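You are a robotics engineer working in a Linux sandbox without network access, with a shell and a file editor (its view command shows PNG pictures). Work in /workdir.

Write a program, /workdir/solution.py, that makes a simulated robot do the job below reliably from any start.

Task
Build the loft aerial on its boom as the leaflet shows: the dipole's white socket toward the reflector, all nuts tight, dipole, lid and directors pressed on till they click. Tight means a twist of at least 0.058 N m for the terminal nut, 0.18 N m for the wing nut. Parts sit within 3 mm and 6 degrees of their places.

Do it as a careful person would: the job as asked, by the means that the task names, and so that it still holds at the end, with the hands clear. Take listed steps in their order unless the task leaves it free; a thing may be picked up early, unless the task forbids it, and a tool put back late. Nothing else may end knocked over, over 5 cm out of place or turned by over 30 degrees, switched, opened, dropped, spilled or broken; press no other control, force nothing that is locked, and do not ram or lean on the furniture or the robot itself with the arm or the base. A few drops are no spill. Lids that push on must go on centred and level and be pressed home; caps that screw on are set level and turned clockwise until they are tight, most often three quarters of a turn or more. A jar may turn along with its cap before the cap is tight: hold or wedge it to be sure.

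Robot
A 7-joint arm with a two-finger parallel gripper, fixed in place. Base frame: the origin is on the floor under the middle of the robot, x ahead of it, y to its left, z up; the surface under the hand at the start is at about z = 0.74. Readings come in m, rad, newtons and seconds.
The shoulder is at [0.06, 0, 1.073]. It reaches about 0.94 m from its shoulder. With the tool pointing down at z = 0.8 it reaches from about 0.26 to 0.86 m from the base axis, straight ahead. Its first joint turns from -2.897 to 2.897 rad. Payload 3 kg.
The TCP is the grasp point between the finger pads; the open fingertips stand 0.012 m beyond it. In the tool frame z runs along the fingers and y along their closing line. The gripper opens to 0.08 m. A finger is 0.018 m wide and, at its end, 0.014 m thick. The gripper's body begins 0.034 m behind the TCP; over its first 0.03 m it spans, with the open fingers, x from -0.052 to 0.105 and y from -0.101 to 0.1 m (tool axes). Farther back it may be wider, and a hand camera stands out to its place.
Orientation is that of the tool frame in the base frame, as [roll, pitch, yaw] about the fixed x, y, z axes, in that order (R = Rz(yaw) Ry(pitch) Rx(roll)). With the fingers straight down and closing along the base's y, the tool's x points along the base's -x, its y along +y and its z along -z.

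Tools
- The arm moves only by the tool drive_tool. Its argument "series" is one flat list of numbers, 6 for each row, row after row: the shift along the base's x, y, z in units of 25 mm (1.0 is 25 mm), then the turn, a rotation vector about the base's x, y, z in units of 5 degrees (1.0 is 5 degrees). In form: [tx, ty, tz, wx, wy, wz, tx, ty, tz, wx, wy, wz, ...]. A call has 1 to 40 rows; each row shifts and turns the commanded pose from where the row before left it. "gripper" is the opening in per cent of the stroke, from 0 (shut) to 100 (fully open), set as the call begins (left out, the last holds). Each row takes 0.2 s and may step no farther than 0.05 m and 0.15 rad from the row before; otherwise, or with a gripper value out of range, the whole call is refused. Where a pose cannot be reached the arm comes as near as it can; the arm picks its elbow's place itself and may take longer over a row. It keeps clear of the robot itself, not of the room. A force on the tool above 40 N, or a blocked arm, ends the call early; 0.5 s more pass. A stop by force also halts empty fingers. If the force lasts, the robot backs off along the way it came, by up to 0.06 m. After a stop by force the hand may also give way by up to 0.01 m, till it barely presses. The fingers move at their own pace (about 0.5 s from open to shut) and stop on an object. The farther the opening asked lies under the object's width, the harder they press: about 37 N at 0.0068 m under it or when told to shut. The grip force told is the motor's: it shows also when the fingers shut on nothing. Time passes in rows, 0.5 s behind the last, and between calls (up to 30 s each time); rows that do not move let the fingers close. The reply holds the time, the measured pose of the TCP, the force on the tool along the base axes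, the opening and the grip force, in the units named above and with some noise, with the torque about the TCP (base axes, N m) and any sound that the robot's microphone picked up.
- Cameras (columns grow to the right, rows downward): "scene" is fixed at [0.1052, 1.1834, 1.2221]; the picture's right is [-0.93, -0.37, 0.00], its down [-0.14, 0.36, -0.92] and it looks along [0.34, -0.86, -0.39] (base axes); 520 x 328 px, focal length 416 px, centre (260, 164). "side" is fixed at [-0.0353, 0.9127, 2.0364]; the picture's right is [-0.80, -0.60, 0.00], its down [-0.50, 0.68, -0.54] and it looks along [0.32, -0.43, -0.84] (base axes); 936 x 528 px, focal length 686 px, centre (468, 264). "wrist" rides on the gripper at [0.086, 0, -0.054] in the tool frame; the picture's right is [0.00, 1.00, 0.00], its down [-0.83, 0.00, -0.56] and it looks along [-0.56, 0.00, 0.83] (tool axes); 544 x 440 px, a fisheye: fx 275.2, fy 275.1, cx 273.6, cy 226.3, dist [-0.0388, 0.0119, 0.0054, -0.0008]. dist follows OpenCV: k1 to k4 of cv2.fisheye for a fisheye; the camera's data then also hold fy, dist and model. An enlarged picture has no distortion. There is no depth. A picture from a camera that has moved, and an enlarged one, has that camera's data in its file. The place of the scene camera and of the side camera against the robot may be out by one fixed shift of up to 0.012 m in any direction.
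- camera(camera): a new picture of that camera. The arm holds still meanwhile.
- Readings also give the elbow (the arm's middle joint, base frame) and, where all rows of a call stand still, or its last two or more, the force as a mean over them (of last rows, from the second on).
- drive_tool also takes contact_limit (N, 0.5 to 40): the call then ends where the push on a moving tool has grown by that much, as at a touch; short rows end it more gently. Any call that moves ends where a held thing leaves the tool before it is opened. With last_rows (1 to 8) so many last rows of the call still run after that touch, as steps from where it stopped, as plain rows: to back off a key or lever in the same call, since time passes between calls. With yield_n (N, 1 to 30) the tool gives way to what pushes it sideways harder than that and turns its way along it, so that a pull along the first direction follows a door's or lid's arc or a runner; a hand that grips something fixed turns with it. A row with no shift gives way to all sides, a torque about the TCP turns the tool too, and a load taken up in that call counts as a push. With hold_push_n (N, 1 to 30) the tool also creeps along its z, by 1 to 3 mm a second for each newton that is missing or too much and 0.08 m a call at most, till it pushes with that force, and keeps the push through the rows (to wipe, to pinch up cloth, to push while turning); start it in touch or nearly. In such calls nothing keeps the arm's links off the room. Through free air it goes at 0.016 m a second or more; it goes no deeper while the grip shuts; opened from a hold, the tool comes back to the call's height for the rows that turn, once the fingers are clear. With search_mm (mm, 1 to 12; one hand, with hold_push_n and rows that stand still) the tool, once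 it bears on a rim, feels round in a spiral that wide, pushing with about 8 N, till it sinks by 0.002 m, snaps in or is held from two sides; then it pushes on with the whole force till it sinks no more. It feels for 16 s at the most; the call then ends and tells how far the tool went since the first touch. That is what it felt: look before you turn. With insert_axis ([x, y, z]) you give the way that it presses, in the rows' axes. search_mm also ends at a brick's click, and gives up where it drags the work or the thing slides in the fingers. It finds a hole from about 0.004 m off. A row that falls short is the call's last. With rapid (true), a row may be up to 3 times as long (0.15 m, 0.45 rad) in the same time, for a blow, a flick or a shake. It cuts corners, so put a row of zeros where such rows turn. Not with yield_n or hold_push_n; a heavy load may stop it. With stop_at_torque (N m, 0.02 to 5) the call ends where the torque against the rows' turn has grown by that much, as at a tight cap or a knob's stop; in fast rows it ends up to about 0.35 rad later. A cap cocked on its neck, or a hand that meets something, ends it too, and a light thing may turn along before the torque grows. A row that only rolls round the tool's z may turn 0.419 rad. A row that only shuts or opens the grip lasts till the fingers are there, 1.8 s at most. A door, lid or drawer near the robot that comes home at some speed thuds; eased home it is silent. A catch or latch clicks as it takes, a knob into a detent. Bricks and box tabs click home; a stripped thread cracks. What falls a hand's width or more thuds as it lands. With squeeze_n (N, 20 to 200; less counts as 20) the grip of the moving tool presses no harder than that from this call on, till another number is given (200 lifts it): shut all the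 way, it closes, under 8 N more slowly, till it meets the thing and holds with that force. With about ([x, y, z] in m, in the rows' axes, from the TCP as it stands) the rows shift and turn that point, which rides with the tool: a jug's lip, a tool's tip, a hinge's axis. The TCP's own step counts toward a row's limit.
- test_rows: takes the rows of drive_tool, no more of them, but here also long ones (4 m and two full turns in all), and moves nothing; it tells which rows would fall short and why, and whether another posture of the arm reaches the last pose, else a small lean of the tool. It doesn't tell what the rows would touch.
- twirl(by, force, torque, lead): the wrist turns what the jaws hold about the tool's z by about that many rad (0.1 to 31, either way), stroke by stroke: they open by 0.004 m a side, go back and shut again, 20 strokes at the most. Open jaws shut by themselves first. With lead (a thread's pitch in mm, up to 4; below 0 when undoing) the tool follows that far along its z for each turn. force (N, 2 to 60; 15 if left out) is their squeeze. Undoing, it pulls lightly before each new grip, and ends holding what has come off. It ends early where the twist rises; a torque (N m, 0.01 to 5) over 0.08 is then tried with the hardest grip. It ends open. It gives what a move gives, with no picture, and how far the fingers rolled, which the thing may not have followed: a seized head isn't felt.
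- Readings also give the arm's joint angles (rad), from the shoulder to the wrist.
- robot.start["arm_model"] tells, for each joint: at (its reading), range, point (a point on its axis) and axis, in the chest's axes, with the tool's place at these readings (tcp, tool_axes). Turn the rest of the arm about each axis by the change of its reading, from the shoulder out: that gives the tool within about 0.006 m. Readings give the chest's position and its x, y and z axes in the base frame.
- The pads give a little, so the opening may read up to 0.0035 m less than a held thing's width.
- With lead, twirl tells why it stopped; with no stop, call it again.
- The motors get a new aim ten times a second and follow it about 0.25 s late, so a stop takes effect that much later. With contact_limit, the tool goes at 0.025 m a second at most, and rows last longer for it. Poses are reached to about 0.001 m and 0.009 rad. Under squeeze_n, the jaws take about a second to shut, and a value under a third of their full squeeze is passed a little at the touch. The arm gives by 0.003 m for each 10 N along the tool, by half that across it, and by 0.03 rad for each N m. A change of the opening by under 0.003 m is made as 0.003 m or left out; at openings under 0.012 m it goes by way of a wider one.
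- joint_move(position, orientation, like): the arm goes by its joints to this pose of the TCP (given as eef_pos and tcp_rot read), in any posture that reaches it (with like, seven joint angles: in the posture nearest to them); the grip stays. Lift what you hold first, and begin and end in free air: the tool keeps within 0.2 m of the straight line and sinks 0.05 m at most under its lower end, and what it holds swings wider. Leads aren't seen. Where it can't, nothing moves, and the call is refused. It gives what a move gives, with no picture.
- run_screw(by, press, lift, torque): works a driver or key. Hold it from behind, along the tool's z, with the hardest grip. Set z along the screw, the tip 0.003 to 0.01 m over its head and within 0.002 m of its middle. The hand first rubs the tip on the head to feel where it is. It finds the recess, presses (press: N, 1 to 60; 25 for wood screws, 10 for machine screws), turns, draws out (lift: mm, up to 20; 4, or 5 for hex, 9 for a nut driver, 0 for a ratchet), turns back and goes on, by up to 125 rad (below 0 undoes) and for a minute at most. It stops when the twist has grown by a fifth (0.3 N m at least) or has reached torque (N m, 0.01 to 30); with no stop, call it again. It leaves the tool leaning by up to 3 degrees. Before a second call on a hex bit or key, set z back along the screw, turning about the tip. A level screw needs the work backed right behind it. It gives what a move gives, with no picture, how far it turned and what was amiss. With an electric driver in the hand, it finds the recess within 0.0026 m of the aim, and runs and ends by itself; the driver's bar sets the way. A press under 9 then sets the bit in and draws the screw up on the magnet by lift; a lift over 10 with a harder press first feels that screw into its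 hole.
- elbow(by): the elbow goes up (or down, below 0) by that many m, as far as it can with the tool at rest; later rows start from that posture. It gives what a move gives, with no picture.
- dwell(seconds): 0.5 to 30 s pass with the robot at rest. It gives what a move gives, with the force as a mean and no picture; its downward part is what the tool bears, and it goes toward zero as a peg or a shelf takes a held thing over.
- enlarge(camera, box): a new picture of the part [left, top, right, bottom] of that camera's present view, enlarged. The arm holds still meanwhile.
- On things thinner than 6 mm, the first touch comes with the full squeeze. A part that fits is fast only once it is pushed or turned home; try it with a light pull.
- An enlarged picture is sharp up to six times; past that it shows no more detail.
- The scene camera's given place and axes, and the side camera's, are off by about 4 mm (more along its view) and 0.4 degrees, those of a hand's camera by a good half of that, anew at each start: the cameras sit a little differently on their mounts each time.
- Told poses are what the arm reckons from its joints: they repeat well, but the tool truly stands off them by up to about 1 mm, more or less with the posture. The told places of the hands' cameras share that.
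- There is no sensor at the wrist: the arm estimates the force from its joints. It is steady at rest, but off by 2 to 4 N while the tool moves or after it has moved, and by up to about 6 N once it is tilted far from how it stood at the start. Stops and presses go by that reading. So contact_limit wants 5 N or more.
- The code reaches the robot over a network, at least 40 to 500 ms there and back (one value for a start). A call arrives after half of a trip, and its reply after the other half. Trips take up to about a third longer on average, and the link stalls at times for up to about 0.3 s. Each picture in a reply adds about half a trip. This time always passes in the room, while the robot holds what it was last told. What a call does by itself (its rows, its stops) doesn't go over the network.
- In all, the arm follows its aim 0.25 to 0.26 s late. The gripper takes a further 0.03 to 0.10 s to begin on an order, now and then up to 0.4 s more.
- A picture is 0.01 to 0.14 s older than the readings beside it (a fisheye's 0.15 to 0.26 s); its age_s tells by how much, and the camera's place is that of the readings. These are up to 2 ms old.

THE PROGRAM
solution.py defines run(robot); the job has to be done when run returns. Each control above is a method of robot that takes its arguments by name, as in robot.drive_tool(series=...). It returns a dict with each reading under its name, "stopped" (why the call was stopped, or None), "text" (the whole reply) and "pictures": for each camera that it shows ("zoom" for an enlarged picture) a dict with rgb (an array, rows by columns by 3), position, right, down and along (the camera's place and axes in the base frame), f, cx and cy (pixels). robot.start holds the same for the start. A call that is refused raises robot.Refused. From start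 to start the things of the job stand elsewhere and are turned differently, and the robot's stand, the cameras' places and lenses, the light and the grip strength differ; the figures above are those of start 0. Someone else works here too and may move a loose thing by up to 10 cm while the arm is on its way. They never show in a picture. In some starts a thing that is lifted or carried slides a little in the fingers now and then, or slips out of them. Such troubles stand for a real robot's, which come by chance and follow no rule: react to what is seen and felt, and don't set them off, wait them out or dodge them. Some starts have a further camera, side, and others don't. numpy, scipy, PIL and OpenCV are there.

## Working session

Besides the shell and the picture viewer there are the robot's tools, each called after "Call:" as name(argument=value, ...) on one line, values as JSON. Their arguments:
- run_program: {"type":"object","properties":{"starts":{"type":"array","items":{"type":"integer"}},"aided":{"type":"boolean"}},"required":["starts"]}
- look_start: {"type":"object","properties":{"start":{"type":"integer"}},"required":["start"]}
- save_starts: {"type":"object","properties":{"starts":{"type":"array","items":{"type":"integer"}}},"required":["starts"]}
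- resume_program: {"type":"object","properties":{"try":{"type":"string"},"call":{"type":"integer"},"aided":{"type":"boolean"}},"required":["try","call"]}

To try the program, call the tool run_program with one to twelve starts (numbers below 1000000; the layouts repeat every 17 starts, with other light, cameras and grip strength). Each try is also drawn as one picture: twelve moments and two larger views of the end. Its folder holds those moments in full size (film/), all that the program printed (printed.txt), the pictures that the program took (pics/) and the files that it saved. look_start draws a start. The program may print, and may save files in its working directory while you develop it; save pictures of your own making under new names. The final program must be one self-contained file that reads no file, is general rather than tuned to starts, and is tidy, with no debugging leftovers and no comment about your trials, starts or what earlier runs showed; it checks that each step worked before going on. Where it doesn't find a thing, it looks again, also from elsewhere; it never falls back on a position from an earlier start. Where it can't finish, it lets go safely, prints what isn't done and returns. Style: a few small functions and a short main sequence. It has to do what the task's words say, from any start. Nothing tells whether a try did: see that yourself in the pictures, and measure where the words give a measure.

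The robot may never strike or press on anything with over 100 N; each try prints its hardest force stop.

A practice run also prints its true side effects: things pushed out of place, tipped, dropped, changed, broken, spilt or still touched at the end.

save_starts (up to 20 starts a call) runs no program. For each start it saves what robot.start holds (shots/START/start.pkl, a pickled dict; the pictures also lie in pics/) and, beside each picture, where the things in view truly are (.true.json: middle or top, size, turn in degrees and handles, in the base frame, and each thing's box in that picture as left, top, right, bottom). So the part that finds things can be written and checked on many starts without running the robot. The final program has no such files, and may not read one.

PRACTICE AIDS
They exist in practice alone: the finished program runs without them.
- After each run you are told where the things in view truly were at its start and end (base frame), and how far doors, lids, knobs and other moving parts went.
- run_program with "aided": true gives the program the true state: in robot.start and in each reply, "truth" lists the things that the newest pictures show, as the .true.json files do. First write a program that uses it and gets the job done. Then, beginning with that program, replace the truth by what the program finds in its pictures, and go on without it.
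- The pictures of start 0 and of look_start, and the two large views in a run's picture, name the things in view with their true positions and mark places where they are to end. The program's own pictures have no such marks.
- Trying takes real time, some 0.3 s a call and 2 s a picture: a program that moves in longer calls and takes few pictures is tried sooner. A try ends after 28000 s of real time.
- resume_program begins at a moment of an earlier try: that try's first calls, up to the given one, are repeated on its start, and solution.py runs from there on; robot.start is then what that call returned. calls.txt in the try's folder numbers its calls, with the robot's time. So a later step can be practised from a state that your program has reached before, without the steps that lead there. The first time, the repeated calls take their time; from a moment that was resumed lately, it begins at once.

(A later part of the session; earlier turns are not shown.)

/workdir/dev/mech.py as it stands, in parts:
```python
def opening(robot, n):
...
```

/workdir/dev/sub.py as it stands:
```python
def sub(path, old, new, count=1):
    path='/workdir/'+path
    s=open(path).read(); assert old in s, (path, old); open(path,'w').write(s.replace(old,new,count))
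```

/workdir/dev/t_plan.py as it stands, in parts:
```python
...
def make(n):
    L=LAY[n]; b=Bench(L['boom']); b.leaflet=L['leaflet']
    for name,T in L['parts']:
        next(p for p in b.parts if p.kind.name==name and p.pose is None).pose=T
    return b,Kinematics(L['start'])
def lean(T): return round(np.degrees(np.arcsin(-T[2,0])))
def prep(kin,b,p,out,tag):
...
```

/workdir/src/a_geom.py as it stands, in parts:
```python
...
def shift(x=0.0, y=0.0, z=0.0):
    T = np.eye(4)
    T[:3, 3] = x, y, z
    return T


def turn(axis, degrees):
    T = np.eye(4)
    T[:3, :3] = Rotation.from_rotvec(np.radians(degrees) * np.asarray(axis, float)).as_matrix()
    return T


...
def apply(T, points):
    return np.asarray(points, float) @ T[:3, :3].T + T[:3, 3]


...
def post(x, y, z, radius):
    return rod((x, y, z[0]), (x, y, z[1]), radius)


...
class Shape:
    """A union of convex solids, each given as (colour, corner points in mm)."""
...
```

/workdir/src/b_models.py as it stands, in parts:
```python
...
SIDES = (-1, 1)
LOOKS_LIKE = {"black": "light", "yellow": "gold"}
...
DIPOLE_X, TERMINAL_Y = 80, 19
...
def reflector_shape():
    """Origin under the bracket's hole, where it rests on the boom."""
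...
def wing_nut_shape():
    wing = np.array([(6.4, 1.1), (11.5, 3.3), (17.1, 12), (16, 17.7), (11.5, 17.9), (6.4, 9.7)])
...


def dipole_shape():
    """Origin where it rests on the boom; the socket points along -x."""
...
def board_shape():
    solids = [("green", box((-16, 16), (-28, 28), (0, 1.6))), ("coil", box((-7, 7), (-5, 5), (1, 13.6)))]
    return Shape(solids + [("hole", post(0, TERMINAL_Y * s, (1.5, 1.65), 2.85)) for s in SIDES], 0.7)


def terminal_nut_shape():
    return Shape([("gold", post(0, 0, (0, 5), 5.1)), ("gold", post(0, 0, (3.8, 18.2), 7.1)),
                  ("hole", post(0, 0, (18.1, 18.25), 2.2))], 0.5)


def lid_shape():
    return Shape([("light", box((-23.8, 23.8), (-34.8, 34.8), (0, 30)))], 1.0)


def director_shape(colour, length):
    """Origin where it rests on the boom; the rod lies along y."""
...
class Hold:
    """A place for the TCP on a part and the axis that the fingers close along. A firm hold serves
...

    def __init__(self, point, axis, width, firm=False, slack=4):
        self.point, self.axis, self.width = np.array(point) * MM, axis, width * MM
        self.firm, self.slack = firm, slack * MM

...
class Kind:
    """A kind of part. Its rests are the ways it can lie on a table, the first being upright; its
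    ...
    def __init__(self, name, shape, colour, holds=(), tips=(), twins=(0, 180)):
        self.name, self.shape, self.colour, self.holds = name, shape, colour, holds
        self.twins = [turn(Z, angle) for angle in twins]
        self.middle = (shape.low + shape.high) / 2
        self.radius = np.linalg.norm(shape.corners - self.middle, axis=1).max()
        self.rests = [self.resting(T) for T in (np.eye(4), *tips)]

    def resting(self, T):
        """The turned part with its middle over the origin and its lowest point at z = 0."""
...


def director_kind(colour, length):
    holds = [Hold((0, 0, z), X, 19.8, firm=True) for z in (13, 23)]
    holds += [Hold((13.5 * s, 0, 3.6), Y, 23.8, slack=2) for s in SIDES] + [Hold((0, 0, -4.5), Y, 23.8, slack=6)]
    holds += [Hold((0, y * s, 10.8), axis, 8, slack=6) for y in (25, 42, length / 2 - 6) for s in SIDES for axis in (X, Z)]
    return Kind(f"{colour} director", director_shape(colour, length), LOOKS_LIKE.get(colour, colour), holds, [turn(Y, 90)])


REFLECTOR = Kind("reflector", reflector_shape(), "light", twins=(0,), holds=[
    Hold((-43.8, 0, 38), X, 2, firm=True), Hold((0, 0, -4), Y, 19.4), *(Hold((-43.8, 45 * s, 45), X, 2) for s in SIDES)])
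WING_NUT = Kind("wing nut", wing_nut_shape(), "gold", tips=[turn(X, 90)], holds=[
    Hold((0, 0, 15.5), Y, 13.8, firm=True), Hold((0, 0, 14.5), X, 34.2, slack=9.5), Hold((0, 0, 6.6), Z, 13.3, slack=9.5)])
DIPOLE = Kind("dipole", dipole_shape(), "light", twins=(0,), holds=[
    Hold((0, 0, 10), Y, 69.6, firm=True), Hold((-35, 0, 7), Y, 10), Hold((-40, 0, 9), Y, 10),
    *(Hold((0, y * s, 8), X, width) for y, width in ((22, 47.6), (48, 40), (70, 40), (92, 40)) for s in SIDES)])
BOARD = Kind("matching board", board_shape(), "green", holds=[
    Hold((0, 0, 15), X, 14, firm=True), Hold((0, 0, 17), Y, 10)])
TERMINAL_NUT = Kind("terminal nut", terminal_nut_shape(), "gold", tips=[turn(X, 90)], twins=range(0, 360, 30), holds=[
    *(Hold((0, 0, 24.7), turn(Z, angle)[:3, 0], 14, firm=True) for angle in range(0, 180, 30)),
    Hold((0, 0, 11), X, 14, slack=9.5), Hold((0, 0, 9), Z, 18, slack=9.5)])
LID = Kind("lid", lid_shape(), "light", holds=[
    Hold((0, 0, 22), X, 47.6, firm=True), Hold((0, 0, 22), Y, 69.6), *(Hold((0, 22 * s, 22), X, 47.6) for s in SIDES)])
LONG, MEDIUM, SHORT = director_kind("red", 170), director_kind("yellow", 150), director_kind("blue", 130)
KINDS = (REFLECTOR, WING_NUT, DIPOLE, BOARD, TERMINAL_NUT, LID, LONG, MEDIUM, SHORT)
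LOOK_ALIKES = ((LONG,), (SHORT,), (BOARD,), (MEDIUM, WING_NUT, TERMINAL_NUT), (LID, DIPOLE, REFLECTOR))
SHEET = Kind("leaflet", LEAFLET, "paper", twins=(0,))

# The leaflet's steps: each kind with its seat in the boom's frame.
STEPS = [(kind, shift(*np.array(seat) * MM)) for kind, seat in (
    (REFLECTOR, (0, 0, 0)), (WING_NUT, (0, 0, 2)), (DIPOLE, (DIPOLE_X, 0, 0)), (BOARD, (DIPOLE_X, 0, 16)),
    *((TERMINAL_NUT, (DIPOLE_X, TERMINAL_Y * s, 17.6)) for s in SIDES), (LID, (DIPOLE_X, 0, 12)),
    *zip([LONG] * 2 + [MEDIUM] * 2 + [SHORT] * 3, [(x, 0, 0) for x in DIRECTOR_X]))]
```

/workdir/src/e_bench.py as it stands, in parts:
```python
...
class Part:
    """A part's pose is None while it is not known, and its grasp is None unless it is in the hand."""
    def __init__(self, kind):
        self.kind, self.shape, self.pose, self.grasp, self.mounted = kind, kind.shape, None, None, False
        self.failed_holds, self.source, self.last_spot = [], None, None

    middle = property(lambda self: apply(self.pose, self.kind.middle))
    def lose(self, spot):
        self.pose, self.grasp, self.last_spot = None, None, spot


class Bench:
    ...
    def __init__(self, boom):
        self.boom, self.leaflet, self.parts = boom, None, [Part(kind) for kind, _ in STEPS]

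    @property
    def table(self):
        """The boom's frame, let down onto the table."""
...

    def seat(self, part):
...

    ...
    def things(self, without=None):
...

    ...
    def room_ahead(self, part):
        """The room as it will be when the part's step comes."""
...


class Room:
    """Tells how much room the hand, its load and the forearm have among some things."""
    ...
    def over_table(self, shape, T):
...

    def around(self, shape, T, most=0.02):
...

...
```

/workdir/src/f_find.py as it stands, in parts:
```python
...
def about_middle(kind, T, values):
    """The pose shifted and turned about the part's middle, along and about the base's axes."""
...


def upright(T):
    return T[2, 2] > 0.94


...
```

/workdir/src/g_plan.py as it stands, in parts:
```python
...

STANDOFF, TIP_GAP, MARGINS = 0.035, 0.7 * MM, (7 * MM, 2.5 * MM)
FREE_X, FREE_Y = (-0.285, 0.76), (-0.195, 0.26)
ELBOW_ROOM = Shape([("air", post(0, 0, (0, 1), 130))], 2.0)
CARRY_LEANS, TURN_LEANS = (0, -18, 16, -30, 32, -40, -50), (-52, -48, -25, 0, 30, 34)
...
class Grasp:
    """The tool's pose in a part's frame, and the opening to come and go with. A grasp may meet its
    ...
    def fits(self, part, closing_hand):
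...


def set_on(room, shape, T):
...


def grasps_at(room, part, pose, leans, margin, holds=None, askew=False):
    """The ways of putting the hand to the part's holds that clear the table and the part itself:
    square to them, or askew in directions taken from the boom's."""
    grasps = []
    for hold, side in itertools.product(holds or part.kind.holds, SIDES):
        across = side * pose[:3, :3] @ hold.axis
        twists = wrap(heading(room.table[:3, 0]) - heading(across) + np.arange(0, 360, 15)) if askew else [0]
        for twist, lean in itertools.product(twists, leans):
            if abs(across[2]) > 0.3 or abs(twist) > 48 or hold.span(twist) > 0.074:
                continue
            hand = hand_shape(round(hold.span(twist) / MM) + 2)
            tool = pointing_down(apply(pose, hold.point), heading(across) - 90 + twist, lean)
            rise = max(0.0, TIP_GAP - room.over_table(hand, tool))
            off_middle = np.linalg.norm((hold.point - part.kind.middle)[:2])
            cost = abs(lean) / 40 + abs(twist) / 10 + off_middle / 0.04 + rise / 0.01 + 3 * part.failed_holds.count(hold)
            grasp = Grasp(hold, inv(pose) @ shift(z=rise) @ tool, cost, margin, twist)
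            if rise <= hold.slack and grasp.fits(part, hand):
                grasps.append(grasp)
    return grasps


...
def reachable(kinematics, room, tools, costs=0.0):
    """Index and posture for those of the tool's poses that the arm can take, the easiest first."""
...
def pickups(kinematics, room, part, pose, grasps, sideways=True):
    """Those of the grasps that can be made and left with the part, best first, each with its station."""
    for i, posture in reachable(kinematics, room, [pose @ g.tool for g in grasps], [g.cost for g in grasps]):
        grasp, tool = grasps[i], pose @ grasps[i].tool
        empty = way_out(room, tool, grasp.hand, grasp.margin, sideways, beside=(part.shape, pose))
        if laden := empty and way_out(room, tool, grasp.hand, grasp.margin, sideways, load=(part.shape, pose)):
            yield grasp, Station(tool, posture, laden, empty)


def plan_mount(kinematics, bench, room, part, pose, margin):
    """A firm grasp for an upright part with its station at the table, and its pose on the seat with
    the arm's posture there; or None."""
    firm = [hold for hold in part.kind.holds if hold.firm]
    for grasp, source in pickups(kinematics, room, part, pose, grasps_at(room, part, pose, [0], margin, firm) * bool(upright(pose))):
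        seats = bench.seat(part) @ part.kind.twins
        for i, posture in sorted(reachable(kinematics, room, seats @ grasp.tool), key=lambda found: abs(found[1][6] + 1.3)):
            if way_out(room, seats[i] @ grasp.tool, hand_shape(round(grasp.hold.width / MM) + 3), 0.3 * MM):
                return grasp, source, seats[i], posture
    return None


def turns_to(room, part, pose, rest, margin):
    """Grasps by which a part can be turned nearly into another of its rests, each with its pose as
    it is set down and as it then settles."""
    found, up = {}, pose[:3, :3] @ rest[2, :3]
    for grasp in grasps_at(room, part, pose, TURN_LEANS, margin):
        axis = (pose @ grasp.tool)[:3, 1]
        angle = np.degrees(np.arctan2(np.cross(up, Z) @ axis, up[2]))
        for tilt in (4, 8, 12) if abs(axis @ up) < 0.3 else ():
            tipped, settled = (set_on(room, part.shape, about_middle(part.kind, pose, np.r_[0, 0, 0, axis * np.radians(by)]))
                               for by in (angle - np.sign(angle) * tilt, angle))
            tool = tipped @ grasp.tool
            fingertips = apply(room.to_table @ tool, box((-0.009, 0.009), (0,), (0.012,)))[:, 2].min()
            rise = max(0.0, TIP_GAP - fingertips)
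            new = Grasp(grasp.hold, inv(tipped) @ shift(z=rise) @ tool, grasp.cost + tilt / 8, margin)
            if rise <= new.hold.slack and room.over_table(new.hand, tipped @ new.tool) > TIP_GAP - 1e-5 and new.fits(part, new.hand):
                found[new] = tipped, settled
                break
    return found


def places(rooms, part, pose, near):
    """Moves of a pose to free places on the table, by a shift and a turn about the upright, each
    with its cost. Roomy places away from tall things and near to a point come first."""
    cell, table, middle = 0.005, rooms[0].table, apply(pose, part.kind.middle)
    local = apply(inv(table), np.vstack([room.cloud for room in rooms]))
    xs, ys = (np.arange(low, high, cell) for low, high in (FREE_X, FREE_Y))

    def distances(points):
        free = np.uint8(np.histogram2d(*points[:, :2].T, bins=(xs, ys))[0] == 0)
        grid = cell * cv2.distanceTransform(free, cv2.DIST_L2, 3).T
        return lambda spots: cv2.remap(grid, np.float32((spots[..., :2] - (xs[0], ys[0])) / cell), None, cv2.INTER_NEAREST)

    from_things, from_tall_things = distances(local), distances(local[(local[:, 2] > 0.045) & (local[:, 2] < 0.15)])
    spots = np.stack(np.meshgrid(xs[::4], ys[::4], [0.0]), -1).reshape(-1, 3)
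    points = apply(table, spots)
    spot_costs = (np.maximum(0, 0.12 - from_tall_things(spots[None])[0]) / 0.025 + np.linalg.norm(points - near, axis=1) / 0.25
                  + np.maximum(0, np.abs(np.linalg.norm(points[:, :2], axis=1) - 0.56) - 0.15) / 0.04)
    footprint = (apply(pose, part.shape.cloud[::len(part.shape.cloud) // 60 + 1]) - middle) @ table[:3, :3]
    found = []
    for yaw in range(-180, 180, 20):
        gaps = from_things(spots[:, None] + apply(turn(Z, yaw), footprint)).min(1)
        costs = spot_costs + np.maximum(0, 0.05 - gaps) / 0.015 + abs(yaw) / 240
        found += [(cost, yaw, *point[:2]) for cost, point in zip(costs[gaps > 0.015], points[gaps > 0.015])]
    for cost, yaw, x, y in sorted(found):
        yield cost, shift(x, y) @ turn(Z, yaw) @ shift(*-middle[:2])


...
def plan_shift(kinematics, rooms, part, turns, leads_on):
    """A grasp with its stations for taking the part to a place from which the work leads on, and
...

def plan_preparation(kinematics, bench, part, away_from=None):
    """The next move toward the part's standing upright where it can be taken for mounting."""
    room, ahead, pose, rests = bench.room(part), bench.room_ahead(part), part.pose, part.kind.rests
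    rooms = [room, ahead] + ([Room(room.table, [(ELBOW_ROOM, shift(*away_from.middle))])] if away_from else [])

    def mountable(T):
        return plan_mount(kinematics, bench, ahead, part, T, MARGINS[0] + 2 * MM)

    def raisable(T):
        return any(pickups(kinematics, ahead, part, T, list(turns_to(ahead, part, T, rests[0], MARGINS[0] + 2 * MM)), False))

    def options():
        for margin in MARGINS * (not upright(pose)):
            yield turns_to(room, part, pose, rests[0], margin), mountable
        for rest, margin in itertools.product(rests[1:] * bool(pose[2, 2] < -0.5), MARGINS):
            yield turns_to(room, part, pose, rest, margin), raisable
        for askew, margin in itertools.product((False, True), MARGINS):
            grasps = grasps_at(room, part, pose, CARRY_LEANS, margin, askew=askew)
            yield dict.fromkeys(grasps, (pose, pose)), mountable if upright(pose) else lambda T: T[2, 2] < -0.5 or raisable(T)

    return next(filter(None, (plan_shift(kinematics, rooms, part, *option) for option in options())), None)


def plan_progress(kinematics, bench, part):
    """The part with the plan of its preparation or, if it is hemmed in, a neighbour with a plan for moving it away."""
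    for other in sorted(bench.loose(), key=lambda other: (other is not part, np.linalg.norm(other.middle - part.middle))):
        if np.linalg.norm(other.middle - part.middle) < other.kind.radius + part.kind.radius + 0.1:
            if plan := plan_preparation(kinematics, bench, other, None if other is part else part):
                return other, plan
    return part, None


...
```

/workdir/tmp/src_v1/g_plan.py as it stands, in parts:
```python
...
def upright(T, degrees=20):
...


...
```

```bash
cd /workdir && cp -r src tmp/src_027 && python3 - <<'EOF'
exec(open('dev/sub.py').read())
M='src/b_models.py'
sub(M,'''    return Shape(solids + [("hole", post(0, TERMINAL_Y * s, (1.5, 1.65), 2.85)) for s in SIDES], 0.7)''',
'''    return Shape(solids + [("hole", post(0, TERMINAL_Y * s, (-0.05, 1.65), 2.85)) for s in SIDES], 0.7)''')
sub(M,'''("hole", post(0, 0, (18.1, 18.25), 2.2))], 0.5)''','''("hole", post(0, 0, (-0.05, 18.25), 2.2))], 0.5)''')
sub(M,'''    return Shape([("light", box((-23.8, 23.8), (-34.8, 34.8), (0, 30)))], 1.0)''',
'''    """The thin second solid stands for the rim of its opening."""
    return Shape([("light", box((-23.8, 23.8), (-34.8, 34.8), (0, 30))),
                  ("light", box((-21.8, 21.8), (-32.8, 32.8), (-0.05, 0.1)))], 1.0)''')
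sub(M,'firm=False, slack=4):','firm=False, slack=4.5):')
s=open(M).read()
a=s.index('def director_kind('); b=s.index('LONG, MEDIUM, SHORT =')
s=s[:a]+'''def director_kind(colour, length):
    holds = [Hold((0, 0, z), X, 19.8, firm=True) for z in (13, 23)]
    holds += [Hold((13.5 * s, 0, 3.6), Y, 23.8, slack=2.5) for s in SIDES]
    holds += [Hold((0, 0, z), Y, 23.8, slack=6.5) for z in (-4.5, -9)]
    holds += [Hold((0, y * s, 10.8), axis, 8, slack=10) for y in (25, 42, length / 2 - 6) for s in SIDES for axis in (X, Z)]
    return Kind(f"{colour} director", director_shape(colour, length), LOOKS_LIKE.get(colour, colour), holds,
                tips=[(Y, 90), (Y, 180)])


REFLECTOR = Kind("reflector", reflector_shape(), "light", tips=[(Y, 39), (Y, -90), (Y, 141)], twins=(0,), holds=[
    Hold((-43.8, 0, 38), X, 2, firm=True), Hold((0, 0, -4), Y, 19.4, slack=10), Hold((-43.8, 115, 5), Z, 90),
    *(Hold((-43.8, 45 * s, 45), X, 2) for s in SIDES)])
WING_NUT = Kind("wing nut", wing_nut_shape(), "gold", tips=[(X, 90), (X, 180)], holds=[
    Hold((0, 0, 15.5), Y, 13.8, firm=True), Hold((0, 0, 14.5), X, 34.2, slack=10), Hold((0, 0, 6.6), Z, 13.3, slack=10),
    Hold((0, 0, 8), X, 34.2, slack=10)])
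DIPOLE = Kind("dipole", dipole_shape(), "light", tips=[(Y, 90), (Y, 158), (Y, 197.5)], twins=(0,), holds=[
    Hold((0, 0, 10), Y, 69.6, firm=True), Hold((-35, 0, 7), Y, 10, slack=10), Hold((-40, 0, 9), Y, 10),
    *(Hold((0, y * s, 8), X, width) for y, width in ((22, 47.6), (48, 40), (70, 40), (92, 40)) for s in SIDES)])
BOARD = Kind("matching board", board_shape(), "green", tips=[(Y, 127), (X, 152.5), (Y, 180)], holds=[
    Hold((0, 0, 15), X, 14, firm=True), Hold((0, 0, 17), Y, 10),
    Hold((0, 0, 0.8), X, 32, slack=8), Hold((0, 0, 0.8), Y, 56, slack=8)])
TERMINAL_NUT = Kind("terminal nut", terminal_nut_shape(), "gold", tips=[(X, 90), (X, 180)], twins=range(0, 360, 30), holds=[
    *(Hold((0, 0, 24.7), turn(Z, angle)[:3, 0], 14, firm=True) for angle in range(0, 180, 30)),
    Hold((0, 0, 11), X, 14, slack=10), Hold((0, 0, 9), Z, 18, slack=10)])
LID = Kind("lid", lid_shape(), "light", tips=[(Y, 90), (X, 90), (Y, 180)], holds=[
    Hold((0, 0, 22), X, 47.6, firm=True), Hold((0, 0, 22), Y, 69.6, slack=10),
    *(Hold((0, 22 * s, 22), X, 47.6, slack=10) for s in SIDES)])
'''+s[b:]
s=s.replace(' Hold((-43.8, 115, 5), Z, 90),','')
open(M,'w').write(s)
sub(M,'''        self.rests = [self.resting(T) for T in (np.eye(4), *tips)]''','''        self.rests = [self.resting(turn(*tip)) for tip in ((Z, 0), *tips)]''')

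G='src/g_plan.py'
sub(G,'0.035, 0.7 * MM,','0.035, 1.2 * MM,')
sub(G,'''            cost = abs(lean) / 40 + abs(twist) / 10 + off_middle / 0.04 + rise / 0.01 + 3 * part.failed_holds.count(hold)
''','''            cost = abs(lean) / 40 + abs(twist) / 10 + off_middle / 0.04 + rise / 0.01
''')
sub(G,'''    for i, posture in reachable(kinematics, room, [pose @ g.tool for g in grasps], [g.cost for g in grasps]):
        grasp, tool = grasps[i], pose @ grasps[i].tool
''','''    tools = [pose @ grasp.tool for grasp in grasps]
    costs = [grasp.cost + part.setbacks(tool) for grasp, tool in zip(grasps, tools)]
    for i, posture in reachable(kinematics, room, tools, costs):
        grasp, tool = grasps[i], tools[i]
''')
s=open(G).read()
a=s.index('def turns_to('); b=s.index('def places(')
s=s[:a]+'''def falls_back(part, pose, axis, tilt):
    """Whether a resting part that is tipped about an axis by a tilt, and some more, falls back."""
    arms = part.shape.cloud.mean(0) - part.shape.corners
    heights = [(arms @ (turn(axis, angle) @ pose)[2, :3]).max() for angle in np.linspace(0.3, 1.3, 6) * tilt]
    return abs(tilt) < 10 or (np.diff(heights) > 0).all()


def turns_to(room, part, pose, rest, margin):
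    """Grasps by which a part can be turned so nearly into another of its rests that it falls into
    it, each with its pose as it is set down and as it then settles."""
    found, up = {}, pose[:3, :3] @ rest[2, :3]
    for grasp in grasps_at(room, part, pose, TURN_LEANS, margin):
        axis = (pose @ grasp.tool)[:3, 1]
        angle = np.degrees(np.arctan2(np.cross(up, Z) @ axis, up[2]))
        for tilt in np.sign(angle) * np.array([4, 8, 12, 20, 30, 42, 55]) if abs(axis @ up) < 0.3 else ():
            tipped, settled = (set_on(room, part.shape, about_middle(part.kind, pose, np.r_[0, 0, 0, axis * np.radians(by)]))
                               for by in (angle - tilt, angle))
            if not falls_back(part, settled, axis, -tilt):
                break
            tool = tipped @ grasp.tool
            fingertips = apply(room.to_table @ tool, box((-0.009, 0.009), (0,), (0.012,)))[:, 2].min()
            rise = max(0.0, TIP_GAP - fingertips)
            new = Grasp(grasp.hold, inv(tipped) @ shift(z=rise) @ tool, grasp.cost + abs(tilt) / 8, margin)
            lowest = min(room.over_table(new.hand, T @ new.tool) for T in (pose, tipped))
            if rise <= new.hold.slack and lowest > TIP_GAP - 0.2 * MM and new.fits(part, new.hand):
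                found[new] = tipped, settled
                break
    return found


'''+s[b:]
a=s.index('def plan_preparation('); b=s.index('def plan_progress(')
s=s[:a]+'''def plan_preparation(kinematics, bench, part, away_from=None):
    """The next move toward the part's standing upright where it can be taken for mounting."""
    room, ahead, pose, roomy = bench.room(part), bench.room_ahead(part), part.pose, MARGINS[0] + 2 * MM
    rooms = [room, ahead] + ([Room(room.table, [(ELBOW_ROOM, shift(*away_from.middle))])] if away_from else [])

    def better_rests(T):
        return [rest for rest in part.kind.rests if rest[2, 2] > T[2, 2] + 0.1]

    def leads_on(T):
        if upright(T):
            return plan_mount(kinematics, bench, ahead, part, T, roomy)
        return any(any(pickups(kinematics, ahead, part, T, list(turns_to(ahead, part, T, rest, roomy)), False))
                   for rest in better_rests(T))

    def options():
        for rest, margin in itertools.product(better_rests(pose), MARGINS):
            yield turns_to(room, part, pose, rest, margin)
        for askew, margin in itertools.product((False, True), MARGINS):
            yield dict.fromkeys(grasps_at(room, part, pose, CARRY_LEANS, margin, askew=askew), (pose, pose))

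    return next(filter(None, (plan_shift(kinematics, rooms, part, turns, leads_on) for turns in options())), None)


'''+s[b:]
open(G,'w').write(s)

E='src/e_bench.py'
sub(E,'''        self.failed_holds, self.source, self.last_spot = [], None, None
''','''        self.failures, self.source, self.last_spot = [], None, None
''')
sub(E,'''        self.pose, self.grasp, self.last_spot = None, None, spot
''','''        self.pose, self.grasp, self.mounted, self.last_spot = None, None, False, spot

    def setbacks(self, tool):
        """The cost of trying again near poses of the tool that have failed: too high after two failures."""
        count = sum(distance < 0.008 and angle < 12 for distance, angle in (gap(tool, T) for T in self.failures))
        return (0.0, 2.0, np.inf)[min(count, 2)]
''')
sub(E,'''        self.boom, self.leaflet, self.parts = boom, None, [Part(kind) for kind, _ in STEPS]
''','''        self.boom, self.leaflet, self.parts = boom, None, [Part(kind) for kind, _ in STEPS]
        self.in_work = None
''')
EOF
cat > dev/t_rest.py <<'EOF'
exec(open('/workdir/dev/t_plan.py').read().split("if __name__")[0])
n=int(sys.argv[1]); rng=np.random.default_rng(n)
for k in eval(sys.argv[2]):
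    for r,rest in enumerate(STEPS[k][0].rests):
        if r==0: continue
        b,kin=make(n%17); p=b.parts[k]
        for o in b.parts[:k]: o.pose=b.seat(o); o.mounted=True
        for _ in range(500):
            T=b.table@shift(rng.uniform(-0.25,0.6),rng.uniform(-0.17,0.2))@turn(Z,rng.uniform(0,360))@rest
            if b.room(p).around(p.shape,T)>0.01: break
        p.pose=T; out=[]; t=time.time()
        for _ in range(6):
            m=next(filter(None,(plan_mount(kin,b,b.room(p),p,p.pose,mg) for mg in MARGINS)),None)
            if m or not prep(kin,b,p,out,''): break
            out[-1]+=f'->{np.degrees(np.arccos(np.clip(p.pose[2,2],-1,1))):.0f}'
        print(p.kind.name,round(np.degrees(np.arccos(rest[2,2]))),r,bool(m),round(time.time()-t),' '.join(out),flush=True)
EOF
timeout 550 python3 dev/t_rest.py 3 "(0,1,2,3,4,6,7)"
```

```text
reflector 39 1 True 1 ref0(-30>-30 h1 tight)->39 ref0(-48>-13 h1)->0
reflector 90 2 True 0 ref0(30>-56 h1 side30)->0
reflector 141 3 False 2 !!other:win1(-25>32 h1)->141 !!other:dip2(0>0 h3)->141 !!other:win1(0>0 h0)->141 !!other:win1(0>0 h0)->141 !!other:win1(0>0 h0)->141 !!other:win1(0>0 h0)->141
wing nut 90 1 True 0 win1(30>-52 h1)->0
wing nut 180 2 True 1 win1(-30>-30 h3)->180 win1(34>-48 h3)->90 win1(-52>34 h3)->0
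dipole 90 1 True 0 dip2(-48>38 h2)->0
dipole 158 2 False 10 dip2(0>0 h0)->158 dip2(0>0 h0)->158 dip2(0>0 h0)->158 dip2(0>0 h0)->158 dip2(0>0 h0)->158 dip2(0>0 h0)->158
dipole 162 3 False 3 !!other:mat3(0>0 h0)->163 !!other:lid6(0>0 h0)->163 !!other:ter5(16>16 h7)->163 !!other:blu12(0>0 h4)->163 !!other:blu13(34>-52 h2)->163 !!FAIL dipole [0.077 0.089] up=False
matching board 127 1 True 0 mat3(34>-51 h3 tight)->0
matching board 153 2 False 2 !!other:blu13(34>-52 h2)->153 !!other:yel10(-52>34 h2 side19)->153 !!other:blu12(0>0 h4)->153 !!FAIL matching board [ 0.313 -0.046] up=False
matching board 180 3 True 1 mat3(0>-49 h3 tight)->127 mat3(30>-42 h3)->0
terminal nut 90 1 False 2 !!other:lid6(-18>-18 h3 side7 tight tw34)->90 !!FAIL terminal nut [-0.021 -0.043] up=False
terminal nut 180 2 True 1 ter4(0>0 h6 tw-30)->180 ter4(34>-48 h6)->90 ter4(30>-48 h6)->0
lid 90 1 False 0 !!FAIL lid [0.092 0.087] up=False
lid 90 2 True 0 lid6(30>-56 h3)->0
lid 180 3 True 2 lid6(16>16 h1)->180 lid6(30>-48 h2 tight)->90 lid6(30>-56 h0)->0
red director 90 1 True 1 red7(-30>-30 h5 side12)->90 red7(30>-52 h2)->0
red director 180 2 True 0 red7(-25>80 h16)->0
```

```bash
cd /workdir && python3 - <<'EOF'
exec(open('dev/sub.py').read())
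G='src/g_plan.py'
sub(G,'''    """Whether a resting part that is tipped about an axis by a tilt, and some more, falls back."""
    arms = part.shape.cloud.mean(0) - part.shape.corners
    heights = [(arms @ (turn(axis, angle) @ pose)[2, :3]).max() for angle in np.linspace(0.3, 1.3, 6) * tilt]
    return abs(tilt) < 10 or (np.diff(heights) > 0).all()
''','''    """Whether a resting part that is tipped about an axis by a tilt, or a little more, has a short fall back."""
    arms = part.shape.cloud.mean(0) - part.shape.corners
    heights = [(arms @ (turn(axis, angle) @ pose)[2, :3]).max() for angle in np.linspace(0, tilt + 8 * np.sign(tilt), 6)]
    return abs(tilt) < 10 or ((np.diff(heights) > 0).all() and np.ptp(heights) < 0.027)
''')
sub(G,'[4, 8, 12, 20, 30, 42, 55]','[4, 8, 12, 20, 30, 42, 55, 68]')
sub('src/b_models.py','tips=[(Y, 39), (Y, -90), (Y, 141)]','tips=[(Y, 39), (Y, -90)]')
EOF
cat > dev/t_r2.py <<'EOF'
exec(open('/workdir/dev/t_plan.py').read().split("if __name__")[0])
b,kin=make(3)
for k,r,t in eval(sys.argv[1]):
    p=b.parts[k]; T=b.table@shift(-0.2,-0.05)@p.kind.rests[r]; room=Room(b.table,b.things()[:2])
    gs=grasps_at(room,p,T,TURN_LEANS,0.0025)
    print(p.kind.name,r,'grasps',sorted({(p.kind.holds.index(g.hold),lean(T@g.tool)) for g in gs if abs((T@g.tool)[:3,1]@T[:3,:3]@p.kind.rests[t][2,:3])<0.3}))
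    for m in (0.0025,0.009):
        tu=turns_to(room,p,T,p.kind.rests[t],m)
        print('  turns',m,[(p.kind.holds.index(g.hold),lean(T@g.tool),lean(a@g.tool),round(gap(a,c)[1]),round(room.over_table(g.hand,a@g.tool)*1000)) for g,(a,c) in tu.items()])
EOF
python3 dev/t_r2.py "[(2,2,1),(2,3,1),(2,3,2),(2,1,0),(3,2,0),(3,3,1),(7,2,1),(7,1,0),(6,1,0),(6,3,1),(6,3,2),(6,3,0),(0,2,0),(1,1,0),(4,1,0)]"
```

```text
dipole 2 grasps [(0, -48), (0, -25), (0, 0), (0, 30), (0, 34), (1, -25), (1, 30), (1, 34), (2, -52), (2, -48), (2, -25), (2, 0), (2, 30), (2, 34)]
  turns 0.0025 [(1, -25, -89, 4, 7), (2, -25, -89, 4, 12), (2, 0, -64, 4, 35), (2, 30, -34, 4, 49), (2, 34, -30, 4, 49), (2, -52, 12, 4, 50), (2, -48, 16, 4, 50), (2, -25, 39, 4, 41), (2, 0, 60, 8, 2)]
  turns 0.009 [(1, -25, -89, 4, 7), (2, -25, -89, 4, 12), (2, 0, -64, 4, 35), (2, 30, -34, 4, 49), (2, 34, -30, 4, 49), (2, -52, 12, 4, 50), (2, -48, 16, 4, 50), (2, -25, 39, 4, 41), (2, 0, 60, 8, 2)]
dipole 3 grasps [(0, -48), (0, -25), (0, 0), (0, 30), (0, 34)]
  turns 0.0025 []
  turns 0.009 []
dipole 3 grasps [(0, -48), (0, -25), (0, 0), (0, 30), (0, 34)]
  turns 0.0025 [(0, 0, -36, 4, 1), (0, 30, -6, 4, 3), (0, 34, -2, 4, 4), (0, -48, -12, 4, 2), (0, -25, 11, 4, 2), (0, 0, 32, 8, 1)]
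  turns 0.009 [(0, 0, -36, 4, 1), (0, 30, -6, 4, 3), (0, 34, -2, 4, 4), (0, -48, -12, 4, 2), (0, -25, 11, 4, 2), (0, 0, 32, 8, 1)]
dipole 1 grasps [(2, -52), (2, -48), (2, -25), (2, 0), (2, 30), (2, 34)]
  turns 0.0025 [(2, -25, -73, 42, 18), (2, 0, -70, 20, 5), (2, 30, -56, 4, 5), (2, 34, -52, 4, 10), (2, -52, 34, 4, 10), (2, -48, 38, 4, 4), (2, -25, 45, 20, 7), (2, 0, 48, 42, 17)]
  turns 0.009 [(2, -25, -73, 42, 18), (2, 0, -70, 20, 5), (2, 30, -56, 4, 5), (2, 34, -52, 4, 10), (2, -52, 34, 4, 10), (2, -48, 38, 4, 4), (2, -25, 45, 20, 7), (2, 0, 48, 42, 17)]
matching board 2 grasps [(2, -52), (2, -48), (2, -25), (2, 0), (2, 30), (2, 34)]
  turns 0.0025 [(2, 30, -55, 68, 8), (2, 34, -51, 68, 12), (2, -52, 33, 68, 12), (2, -48, 37, 68, 8)]
  turns 0.009 [(2, 30, -55, 68, 8), (2, 34, -51, 68, 12), (2, -52, 33, 68, 12), (2, -48, 37, 68, 8)]
matching board 3 grasps [(3, -52), (3, -48), (3, -25), (3, 0), (3, 30), (3, 34)]
  turns 0.0025 [(3, 0, -49, 4, 1), (3, 30, -19, 4, 2), (3, 34, -15, 4, 2), (3, -52, -3, 4, 4), (3, -48, 1, 4, 4), (3, -25, 24, 4, 1)]
  turns 0.009 [(3, 0, -49, 4, 1), (3, 30, -19, 4, 2), (3, 34, -15, 4, 2), (3, -52, -3, 4, 4), (3, -48, 1, 4, 4), (3, -25, 24, 4, 1)]
red director 2 grasps [(2, 0), (3, 0), (5, -52), (5, -48), (5, -25), (5, 0), (5, 30), (5, 34)]
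  turns 0.0025 [(2, 0, -60, 30, 2), (5, 30, -48, 12, 1), (5, 34, -48, 8, 1), (5, -52, 34, 4, 1), (5, -48, 34, 8, 1), (5, -25, 35, 30, 6)]
  turns 0.009 [(2, 0, -60, 30, 2), (5, 30, -48, 12, 1), (5, 34, -48, 8, 1), (5, -52, 34, 4, 1), (5, -48, 34, 8, 1), (5, -25, 35, 30, 6)]
red director 1 grasps [(2, -52), (2, -48), (2, 30), (2, 34), (4, -48), (4, -25), (4, 0), (4, 30), (4, 34), (5, -48), (5, -25), (5, 0), (5, 30), (5, 34)]
  turns 0.0025 [(2, 30, -52, 8, 3), (2, 34, -52, 4, 2), (2, -52, 34, 4, 2), (2, -48, 34, 8, 4), (4, 30, -40, 20, 1), (4, 34, -36, 20, 1), (4, -48, 22, 20, 1)]
  turns 0.009 [(2, 30, -52, 8, 3), (2, 34, -52, 4, 2), (2, -52, 34, 4, 2), (2, -48, 34, 8, 4), (4, 30, -40, 20, 1), (4, 34, -36, 20, 1), (4, -48, 22, 20, 1)]
lid 1 grasps [(1, -52), (1, -48), (1, -25), (1, 0), (1, 30), (1, 34)]
  turns 0.0025 [(1, 0, -60, 30, 7), (1, 30, -56, 4, 4), (1, 34, -52, 4, 8), (1, -52, 34, 4, 9), (1, -48, 38, 4, 3), (1, -25, 35, 30, 16)]
  turns 0.009 [(1, 0, -60, 30, 7), (1, 30, -56, 4, 4), (1, 34, -52, 4, 8), (1, -52, 34, 4, 9), (1, -48, 38, 4, 3), (1, -25, 35, 30, 16)]
lid 3 grasps [(1, -52), (1, -48), (1, -25), (1, 0), (1, 30), (1, 34)]
  turns 0.0025 [(1, 30, -56, 4, 5), (1, 34, -52, 4, 10), (1, -52, 34, 4, 10), (1, -48, 38, 4, 4)]
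  turns 0.009 [(1, 30, -56, 4, 5), (1, 34, -52, 4, 10), (1, -52, 34, 4, 10), (1, -48, 38, 4, 4)]
lid 3 grasps [(2, -52), (2, -48), (2, -25), (2, 0), (2, 30), (2, 34), (3, -52), (3, -48), (3, -25), (3, 0), (3, 30), (3, 34)]
  turns 0.0025 [(2, 30, -48, 12, 1), (2, 34, -48, 8, 1), (3, 0, -86, 4, 8), (3, 30, -56, 4, 38), (3, 34, -52, 4, 42), (3, -52, 34, 4, 43), (3, -48, 38, 4, 37), (3, -25, 57, 8, 3)]
  turns 0.009 [(2, 30, -48, 12, 1), (2, 34, -48, 8, 1), (3, 0, -86, 4, 8), (3, 30, -56, 4, 38), (3, 34, -52, 4, 42), (3, -52, 34, 4, 43), (3, -48, 38, 4, 37), (3, -25, 57, 8, 3)]
lid 3 grasps [(1, -52), (1, -48), (1, -25), (1, 0), (1, 30), (1, 34), (2, -52), (2, -48), (2, -25), (2, 0), (2, 30), (2, 34), (3, -52), (3, -48), (3, -25), (3, 0), (3, 30), (3, 34)]
  turns 0.0025 []
  turns 0.009 []
reflector 2 grasps [(1, -52), (1, -48), (1, -25), (1, 0), (1, 30), (1, 34)]
  turns 0.0025 [(1, -52, 34, 4, 24), (1, -48, 38, 4, 18), (1, 0, -78, 12, 2), (1, 30, -56, 4, 19), (1, 34, -52, 4, 24)]
  turns 0.009 [(1, -52, 34, 4, 24), (1, -48, 38, 4, 18), (1, 0, -78, 12, 2), (1, 30, -56, 4, 19), (1, 34, -52, 4, 24)]
wing nut 1 grasps [(1, -52), (1, -48), (1, -25), (1, 0), (1, 30), (1, 34), (3, -52), (3, -48), (3, -25), (3, 0), (3, 30), (3, 34)]
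  turns 0.0025 [(1, 0, -48, 42, 5), (1, 30, -52, 8, 1), (1, 34, -48, 8, 2), (1, -52, 34, 4, 1), (1, -48, 34, 8, 2), (1, -25, 35, 30, 5), (3, 0, -48, 42, 1), (3, 30, -48, 12, 1), (3, 34, -48, 8, 1), (3, -52, 34, 4, 1), (3, -48, 34, 8, 1), (3, -25, 23, 42, 2)]
  turns 0.009 [(1, 0, -48, 42, 5), (1, 30, -52, 8, 1), (1, 34, -48, 8, 2), (1, -52, 34, 4, 1), (1, -48, 34, 8, 2), (1, -25, 35, 30, 5), (3, 0, -48, 42, 1), (3, 30, -48, 12, 1), (3, 34, -48, 8, 1), (3, -52, 34, 4, 1), (3, -48, 34, 8, 1), (3, -25, 23, 42, 2)]
terminal nut 1 grasps [(6, -52), (6, -48), (6, -25), (6, 0), (6, 30), (6, 34)]
  turns 0.0025 [(6, 30, -48, 12, 1), (6, 34, -48, 8, 1), (6, -52, 34, 4, 1), (6, -48, 34, 8, 1)]
  turns 0.009 [(6, 30, -48, 12, 1), (6, 34, -48, 8, 1), (6, -52, 34, 4, 1), (6, -48, 34, 8, 1)]
```

```bash
cd /workdir && python3 - <<'EOF'
exec(open('dev/sub.py').read())
G='src/g_plan.py'
s=open(G).read()
a=s.index('def falls_back('); b=s.index('def places(')
s=s[:a]+'''def turns_to(room, part, pose, rest, margin):
    """Grasps by which a part can be turned so nearly into another of its rests that it falls into
    it, each with its pose as it is set down and as it then settles. The board falls flat from far."""
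    found, up = {}, pose[:3, :3] @ rest[2, :3]
    tilts = np.array([4, 8, 12] + [55, 68] * (part.kind is BOARD and upright(rest)))
    for grasp in grasps_at(room, part, pose, TURN_LEANS, margin):
        axis = (pose @ grasp.tool)[:3, 1]
        angle = np.degrees(np.arctan2(np.cross(up, Z) @ axis, up[2]))
        for tilt in np.sign(angle) * tilts if abs(axis @ up) < 0.3 else ():
            tipped, settled = (set_on(room, part.shape, about_middle(part.kind, pose, np.r_[0, 0, 0, axis * np.radians(by)]))
                               for by in (angle - tilt, angle))
            tool = tipped @ grasp.tool
            fingertips = apply(room.to_table @ tool, box((-0.009, 0.009), (0,), (0.012,)))[:, 2].min()
            rise = max(0.0, TIP_GAP - fingertips)
            new = Grasp(grasp.hold, inv(tipped) @ shift(z=rise) @ tool, grasp.cost + abs(tilt) / 8 + tool[2, 2], margin)
            lowest = min(room.over_table(new.hand, T @ new.tool) for T in (pose, tipped))
            if tool[2, 2] < -0.5 and rise <= new.hold.slack and lowest > 0.8 * TIP_GAP and new.fits(part, new.hand):
                found[new] = tipped, settled
                break
    return found


'''+s[b:]
s=s.replace('rest[2, 2] > T[2, 2] + 0.1]','rest[2, 2] > T[2, 2] + 0.02]')
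open(G,'w').write(s)
EOF
(timeout 550 python3 dev/t_rest.py 5 "(0,1,2,3,4,6,7)" > tmp/a.txt &  timeout 550 python3 dev/t_plan.py "range(17)" > tmp/b.txt; wait); cat tmp/a.txt tmp/b.txt
```

```text
reflector 39 1 False 5 !!other:lid6(-18>-18 h1 side7)->39 !!other:lid6(0>0 h0)->39 !!other:lid6(0>0 h0)->39 !!other:lid6(0>0 h0)->39 !!other:lid6(0>0 h0)->39 !!other:lid6(0>0 h0)->39
reflector 90 2 True 0 ref0(30>-56 h1)->0
wing nut 90 1 False 2 !!other:dip2(-50>-50 h7 tw-29)->90 !!other:dip2(0>0 h0)->90 !!FAIL wing nut [-0.18   0.152] up=False
wing nut 180 2 True 0 win1(30>-48 h3)->90 win1(30>-52 h1)->0
dipole 90 1 True 0 dip2(30>-56 h2)->0
dipole 158 2 True 1 dip2(0>-56 h0)->90 dip2(-48>38 h2)->0
dipole 162 3 False 4 !!other:lid6(-18>-18 h1 side7)->162 !!other:mat3(-18>-18 h0 tw-14)->162 !!other:ter4(30>-48 h6)->162 !!other:ter5(-40>-40 h7 side16)->162 !!other:ter5(-52>34 h6)->162 !!other:ter5(16>16 h1)->162
0 True 17 9 
1 True 14 6 
2 True 14 7 
3 True 19 8 
4 True 15 7 
5 True 14 6 
6 True 17 7 
7 True 18 8 
8 True 19 7 
9 True 15 6 
10 True 13 6 
11 True 16 7 
12 True 14 7 
13 True 19 8 
14 True 15 6 
15 True 17 8 
16 True 16 6 Traceback (most recent call last):
  File "/workdir/dev/t_rest.py", line 14, in <module>
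    if m or not prep(kin,b,p,out,''): break
                ~~~~^^^^^^^^^^^^^^^^
  File "<string>", line 10, in prep
  File "/workdir/src/g_plan.py", line 221, in plan_progress
    if plan := plan_preparation(kinematics, bench, other, None if other is part else part):
               ~~~~~~~~~~~~~~~~^^^^^^^^^^^^^^^^^^^^^^^^^^^^^^^^^^^^^^^^^^^^^^^^^^^^^^^^^^^
  File "/workdir/src/g_plan.py", line 214, in plan_preparation
    return next(filter(None, (plan_shift(kinematics, rooms, part, turns, leads_on) for turns in options())), None)
  File "/workdir/src/g_plan.py", line 214, in <genexpr>
    return next(filter(None, (plan_shift(kinematics, rooms, part, turns, leads_on) for turns in options())), None)
                                                                                                ~~~~~~~^^
  File "/workdir/src/g_plan.py", line 210, in options
    yield turns_to(room, part, pose, rest, margin)
          ~~~~~~~~^^^^^^^^^^^^^^^^^^^^^^^^^^^^^^^^
  File "/workdir/src/g_plan.py", line 121, in turns_to
    tilts = np.array([4, 8, 12] + [55, 68] * (part.kind is BOARD and upright(rest)))
                                  ~~~~~~~~~^~~~~~~~~~~~~~~~~~~~~~~~~~~~~~~~~~~~~~~~
TypeError: can't multiply sequence by non-int of type 'numpy.bool'
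```

```bash
cd /workdir && python3 - <<'EOF'
exec(open('dev/sub.py').read())
sub('src/f_find.py','return T[2, 2] > 0.94','return bool(T[2, 2] > 0.94)')
sub('src/g_plan.py','* bool(upright(pose))','* upright(pose)')
sub('dev/t_rest.py','''        p.pose=T; out=[]; t=time.time()''','''        p.pose=T; out=[f'{apply(inv(b.table),p.middle)[:2].round(2)} R={np.linalg.norm(p.middle[:2]-(0.06,0)):.2f}']; t=time.time()''')
sub('dev/t_rest.py','''if b.room(p).around(p.shape,T)>0.01: break''','''if b.room(p).around(p.shape,T)>0.01 and np.linalg.norm(T[:2,3]-(0.06,0))<0.75: break''')
sub('dev/t_rest.py','''        print(p.kind.name''','''        if not m or len(sys.argv)>3: print(p.kind.name''')
EOF
for n in 5 6 7 8; do timeout 250 python3 dev/t_rest.py $n "(0,1,2,3,4,6,7,9,12)" > tmp/a$n.txt 2>&1 & [ $((n%2)) = 0 ] && wait; done; cut -c1-220 tmp/a[5-8].txt;  python3 dev/t_r2.py "[(0,1,0)]"
```

```text
reflector 39 1 False 5 [-0.01 -0.15] R=0.52 !!other:lid6(-18>-18 h1 side7)->39 !!other:lid6(0>0 h0)->39 !!other:lid6(0>0 h0)->39 !!other:lid6(0>0 h0)->39 !!other:lid6(0>0 h0)->39 !!other:lid6(0>0 h0)->39
wing nut 180 2 False 2 [ 0.16 -0.  ] R=0.56 !!other:mat3(-18>-18 h0 tw-14)->180 !!other:lid6(-18>-18 h1 side7)->180 !!other:ter5(-40>-40 h7 side16)->180 !!FAIL wing nut [ 0.158 -0.002] up=False
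dipole 158 2 False 4 [ 0.13 -0.07] R=0.51 !!other:lid6(-18>-18 h1 side7)->158 !!other:mat3(-18>-18 h0 tw-14)->158 !!other:ter4(30>-48 h6)->158 !!other:ter5(-40>-40 h7 side16)->158 !!other:ter5(16>16 h7)->158 !!other:ter5
matching board 153 2 False 2 [0.18 0.03] R=0.59 !!other:ter5(-30>-30 h7 side12 tight)->152 !!other:lid6(-18>-18 h1 side7)->152 !!FAIL matching board [0.176 0.03 ] up=False
matching board 180 3 False 1 [-0.02  0.01] R=0.66 !!FAIL matching board [-0.017  0.011] up=False
lid 90 2 False 0 [0.11 0.05] R=0.63 !!FAIL lid [0.107 0.067] up=False
lid 180 3 False 1 [0.09 0.12] R=0.70 !!FAIL lid [0.087 0.119] up=False
matching board 153 2 False 2 [0.3  0.02] R=0.53 !!other:red8(0>0 h15)->152 !!other:ter4(0>0 h6)->152 !!other:ter5(-30>-30 h6)->152 !!FAIL matching board [0.302 0.016] up=False
terminal nut 90 1 False 2 [0.09 0.04] R=0.57 !!other:red8(0>0 h15)->90 !!FAIL terminal nut [0.09  0.045] up=False
lid 180 3 False 2 [0.04 0.1 ] R=0.65 !!other:red8(0>0 h15)->180 !!FAIL lid [0.039 0.101] up=False
lid 180 3 False 18 [ 0.24 -0.01] R=0.49 !!other:blu13(0>0 h15 side99 tight tw-21)->180 !!other:red8(-18>-18 h4)->180 !!other:red8(34>-52 h2)->180 !!other:red7(30>-52 h2)->180 !!other:red7(16>16 h0)->180 !!other:red7(16>1
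red director 90 1 False 4 [0.12 0.02] R=0.50 !!other:blu13(-18>-18 h11 side100)->90 !!FAIL red director [0.113 0.023] up=False
yellow director 180 2 False 3 [0.16 0.05] R=0.53 !!other:blu13(-18>-18 h11 side100)->180 !!FAIL yellow director [0.157 0.05 ] up=False
wing nut 180 2 False 1 [0.15 0.15] R=0.71 !!other:mat3(16>16 h1)->180 !!FAIL wing nut [0.152 0.152] up=False
matching board 153 2 False 2 [0.12 0.1 ] R=0.67 !!other:yel10(-18>-18 h15 side29)->153 !!FAIL matching board [0.127 0.101] up=False
matching board 180 3 False 2 [ 0.11 -0.09] R=0.50 !!other:yel10(-18>-18 h15 side29)->180 !!other:ter5(30>-48 h6 side30 tight)->180 !!FAIL matching board [ 0.112 -0.09 ] up=False
terminal nut 180 2 False 2 [ 0.24 -0.04] R=0.50 !!other:yel10(-18>-18 h15 side29)->180 !!other:blu13(-18>-18 h4)->180 !!FAIL terminal nut [ 0.245 -0.036] up=False
lid 180 3 False 2 [0.14 0.1 ] R=0.66 !!other:yel10(-18>-18 h15 side29)->180 !!FAIL lid [0.143 0.101] up=False
red director 90 1 False 3 [-0.03 -0.02] R=0.64 !!other:yel10(-18>-18 h15 side29)->90 !!FAIL red director [-0.034 -0.023] up=False
reflector 1 grasps [(1, -52), (1, -48)]
  turns 0.0025 [(1, -52, -17, 4, 21), (1, -48, -13, 4, 21)]
  turns 0.009 [(1, -52, -17, 4, 21), (1, -48, -13, 4, 21)]
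```

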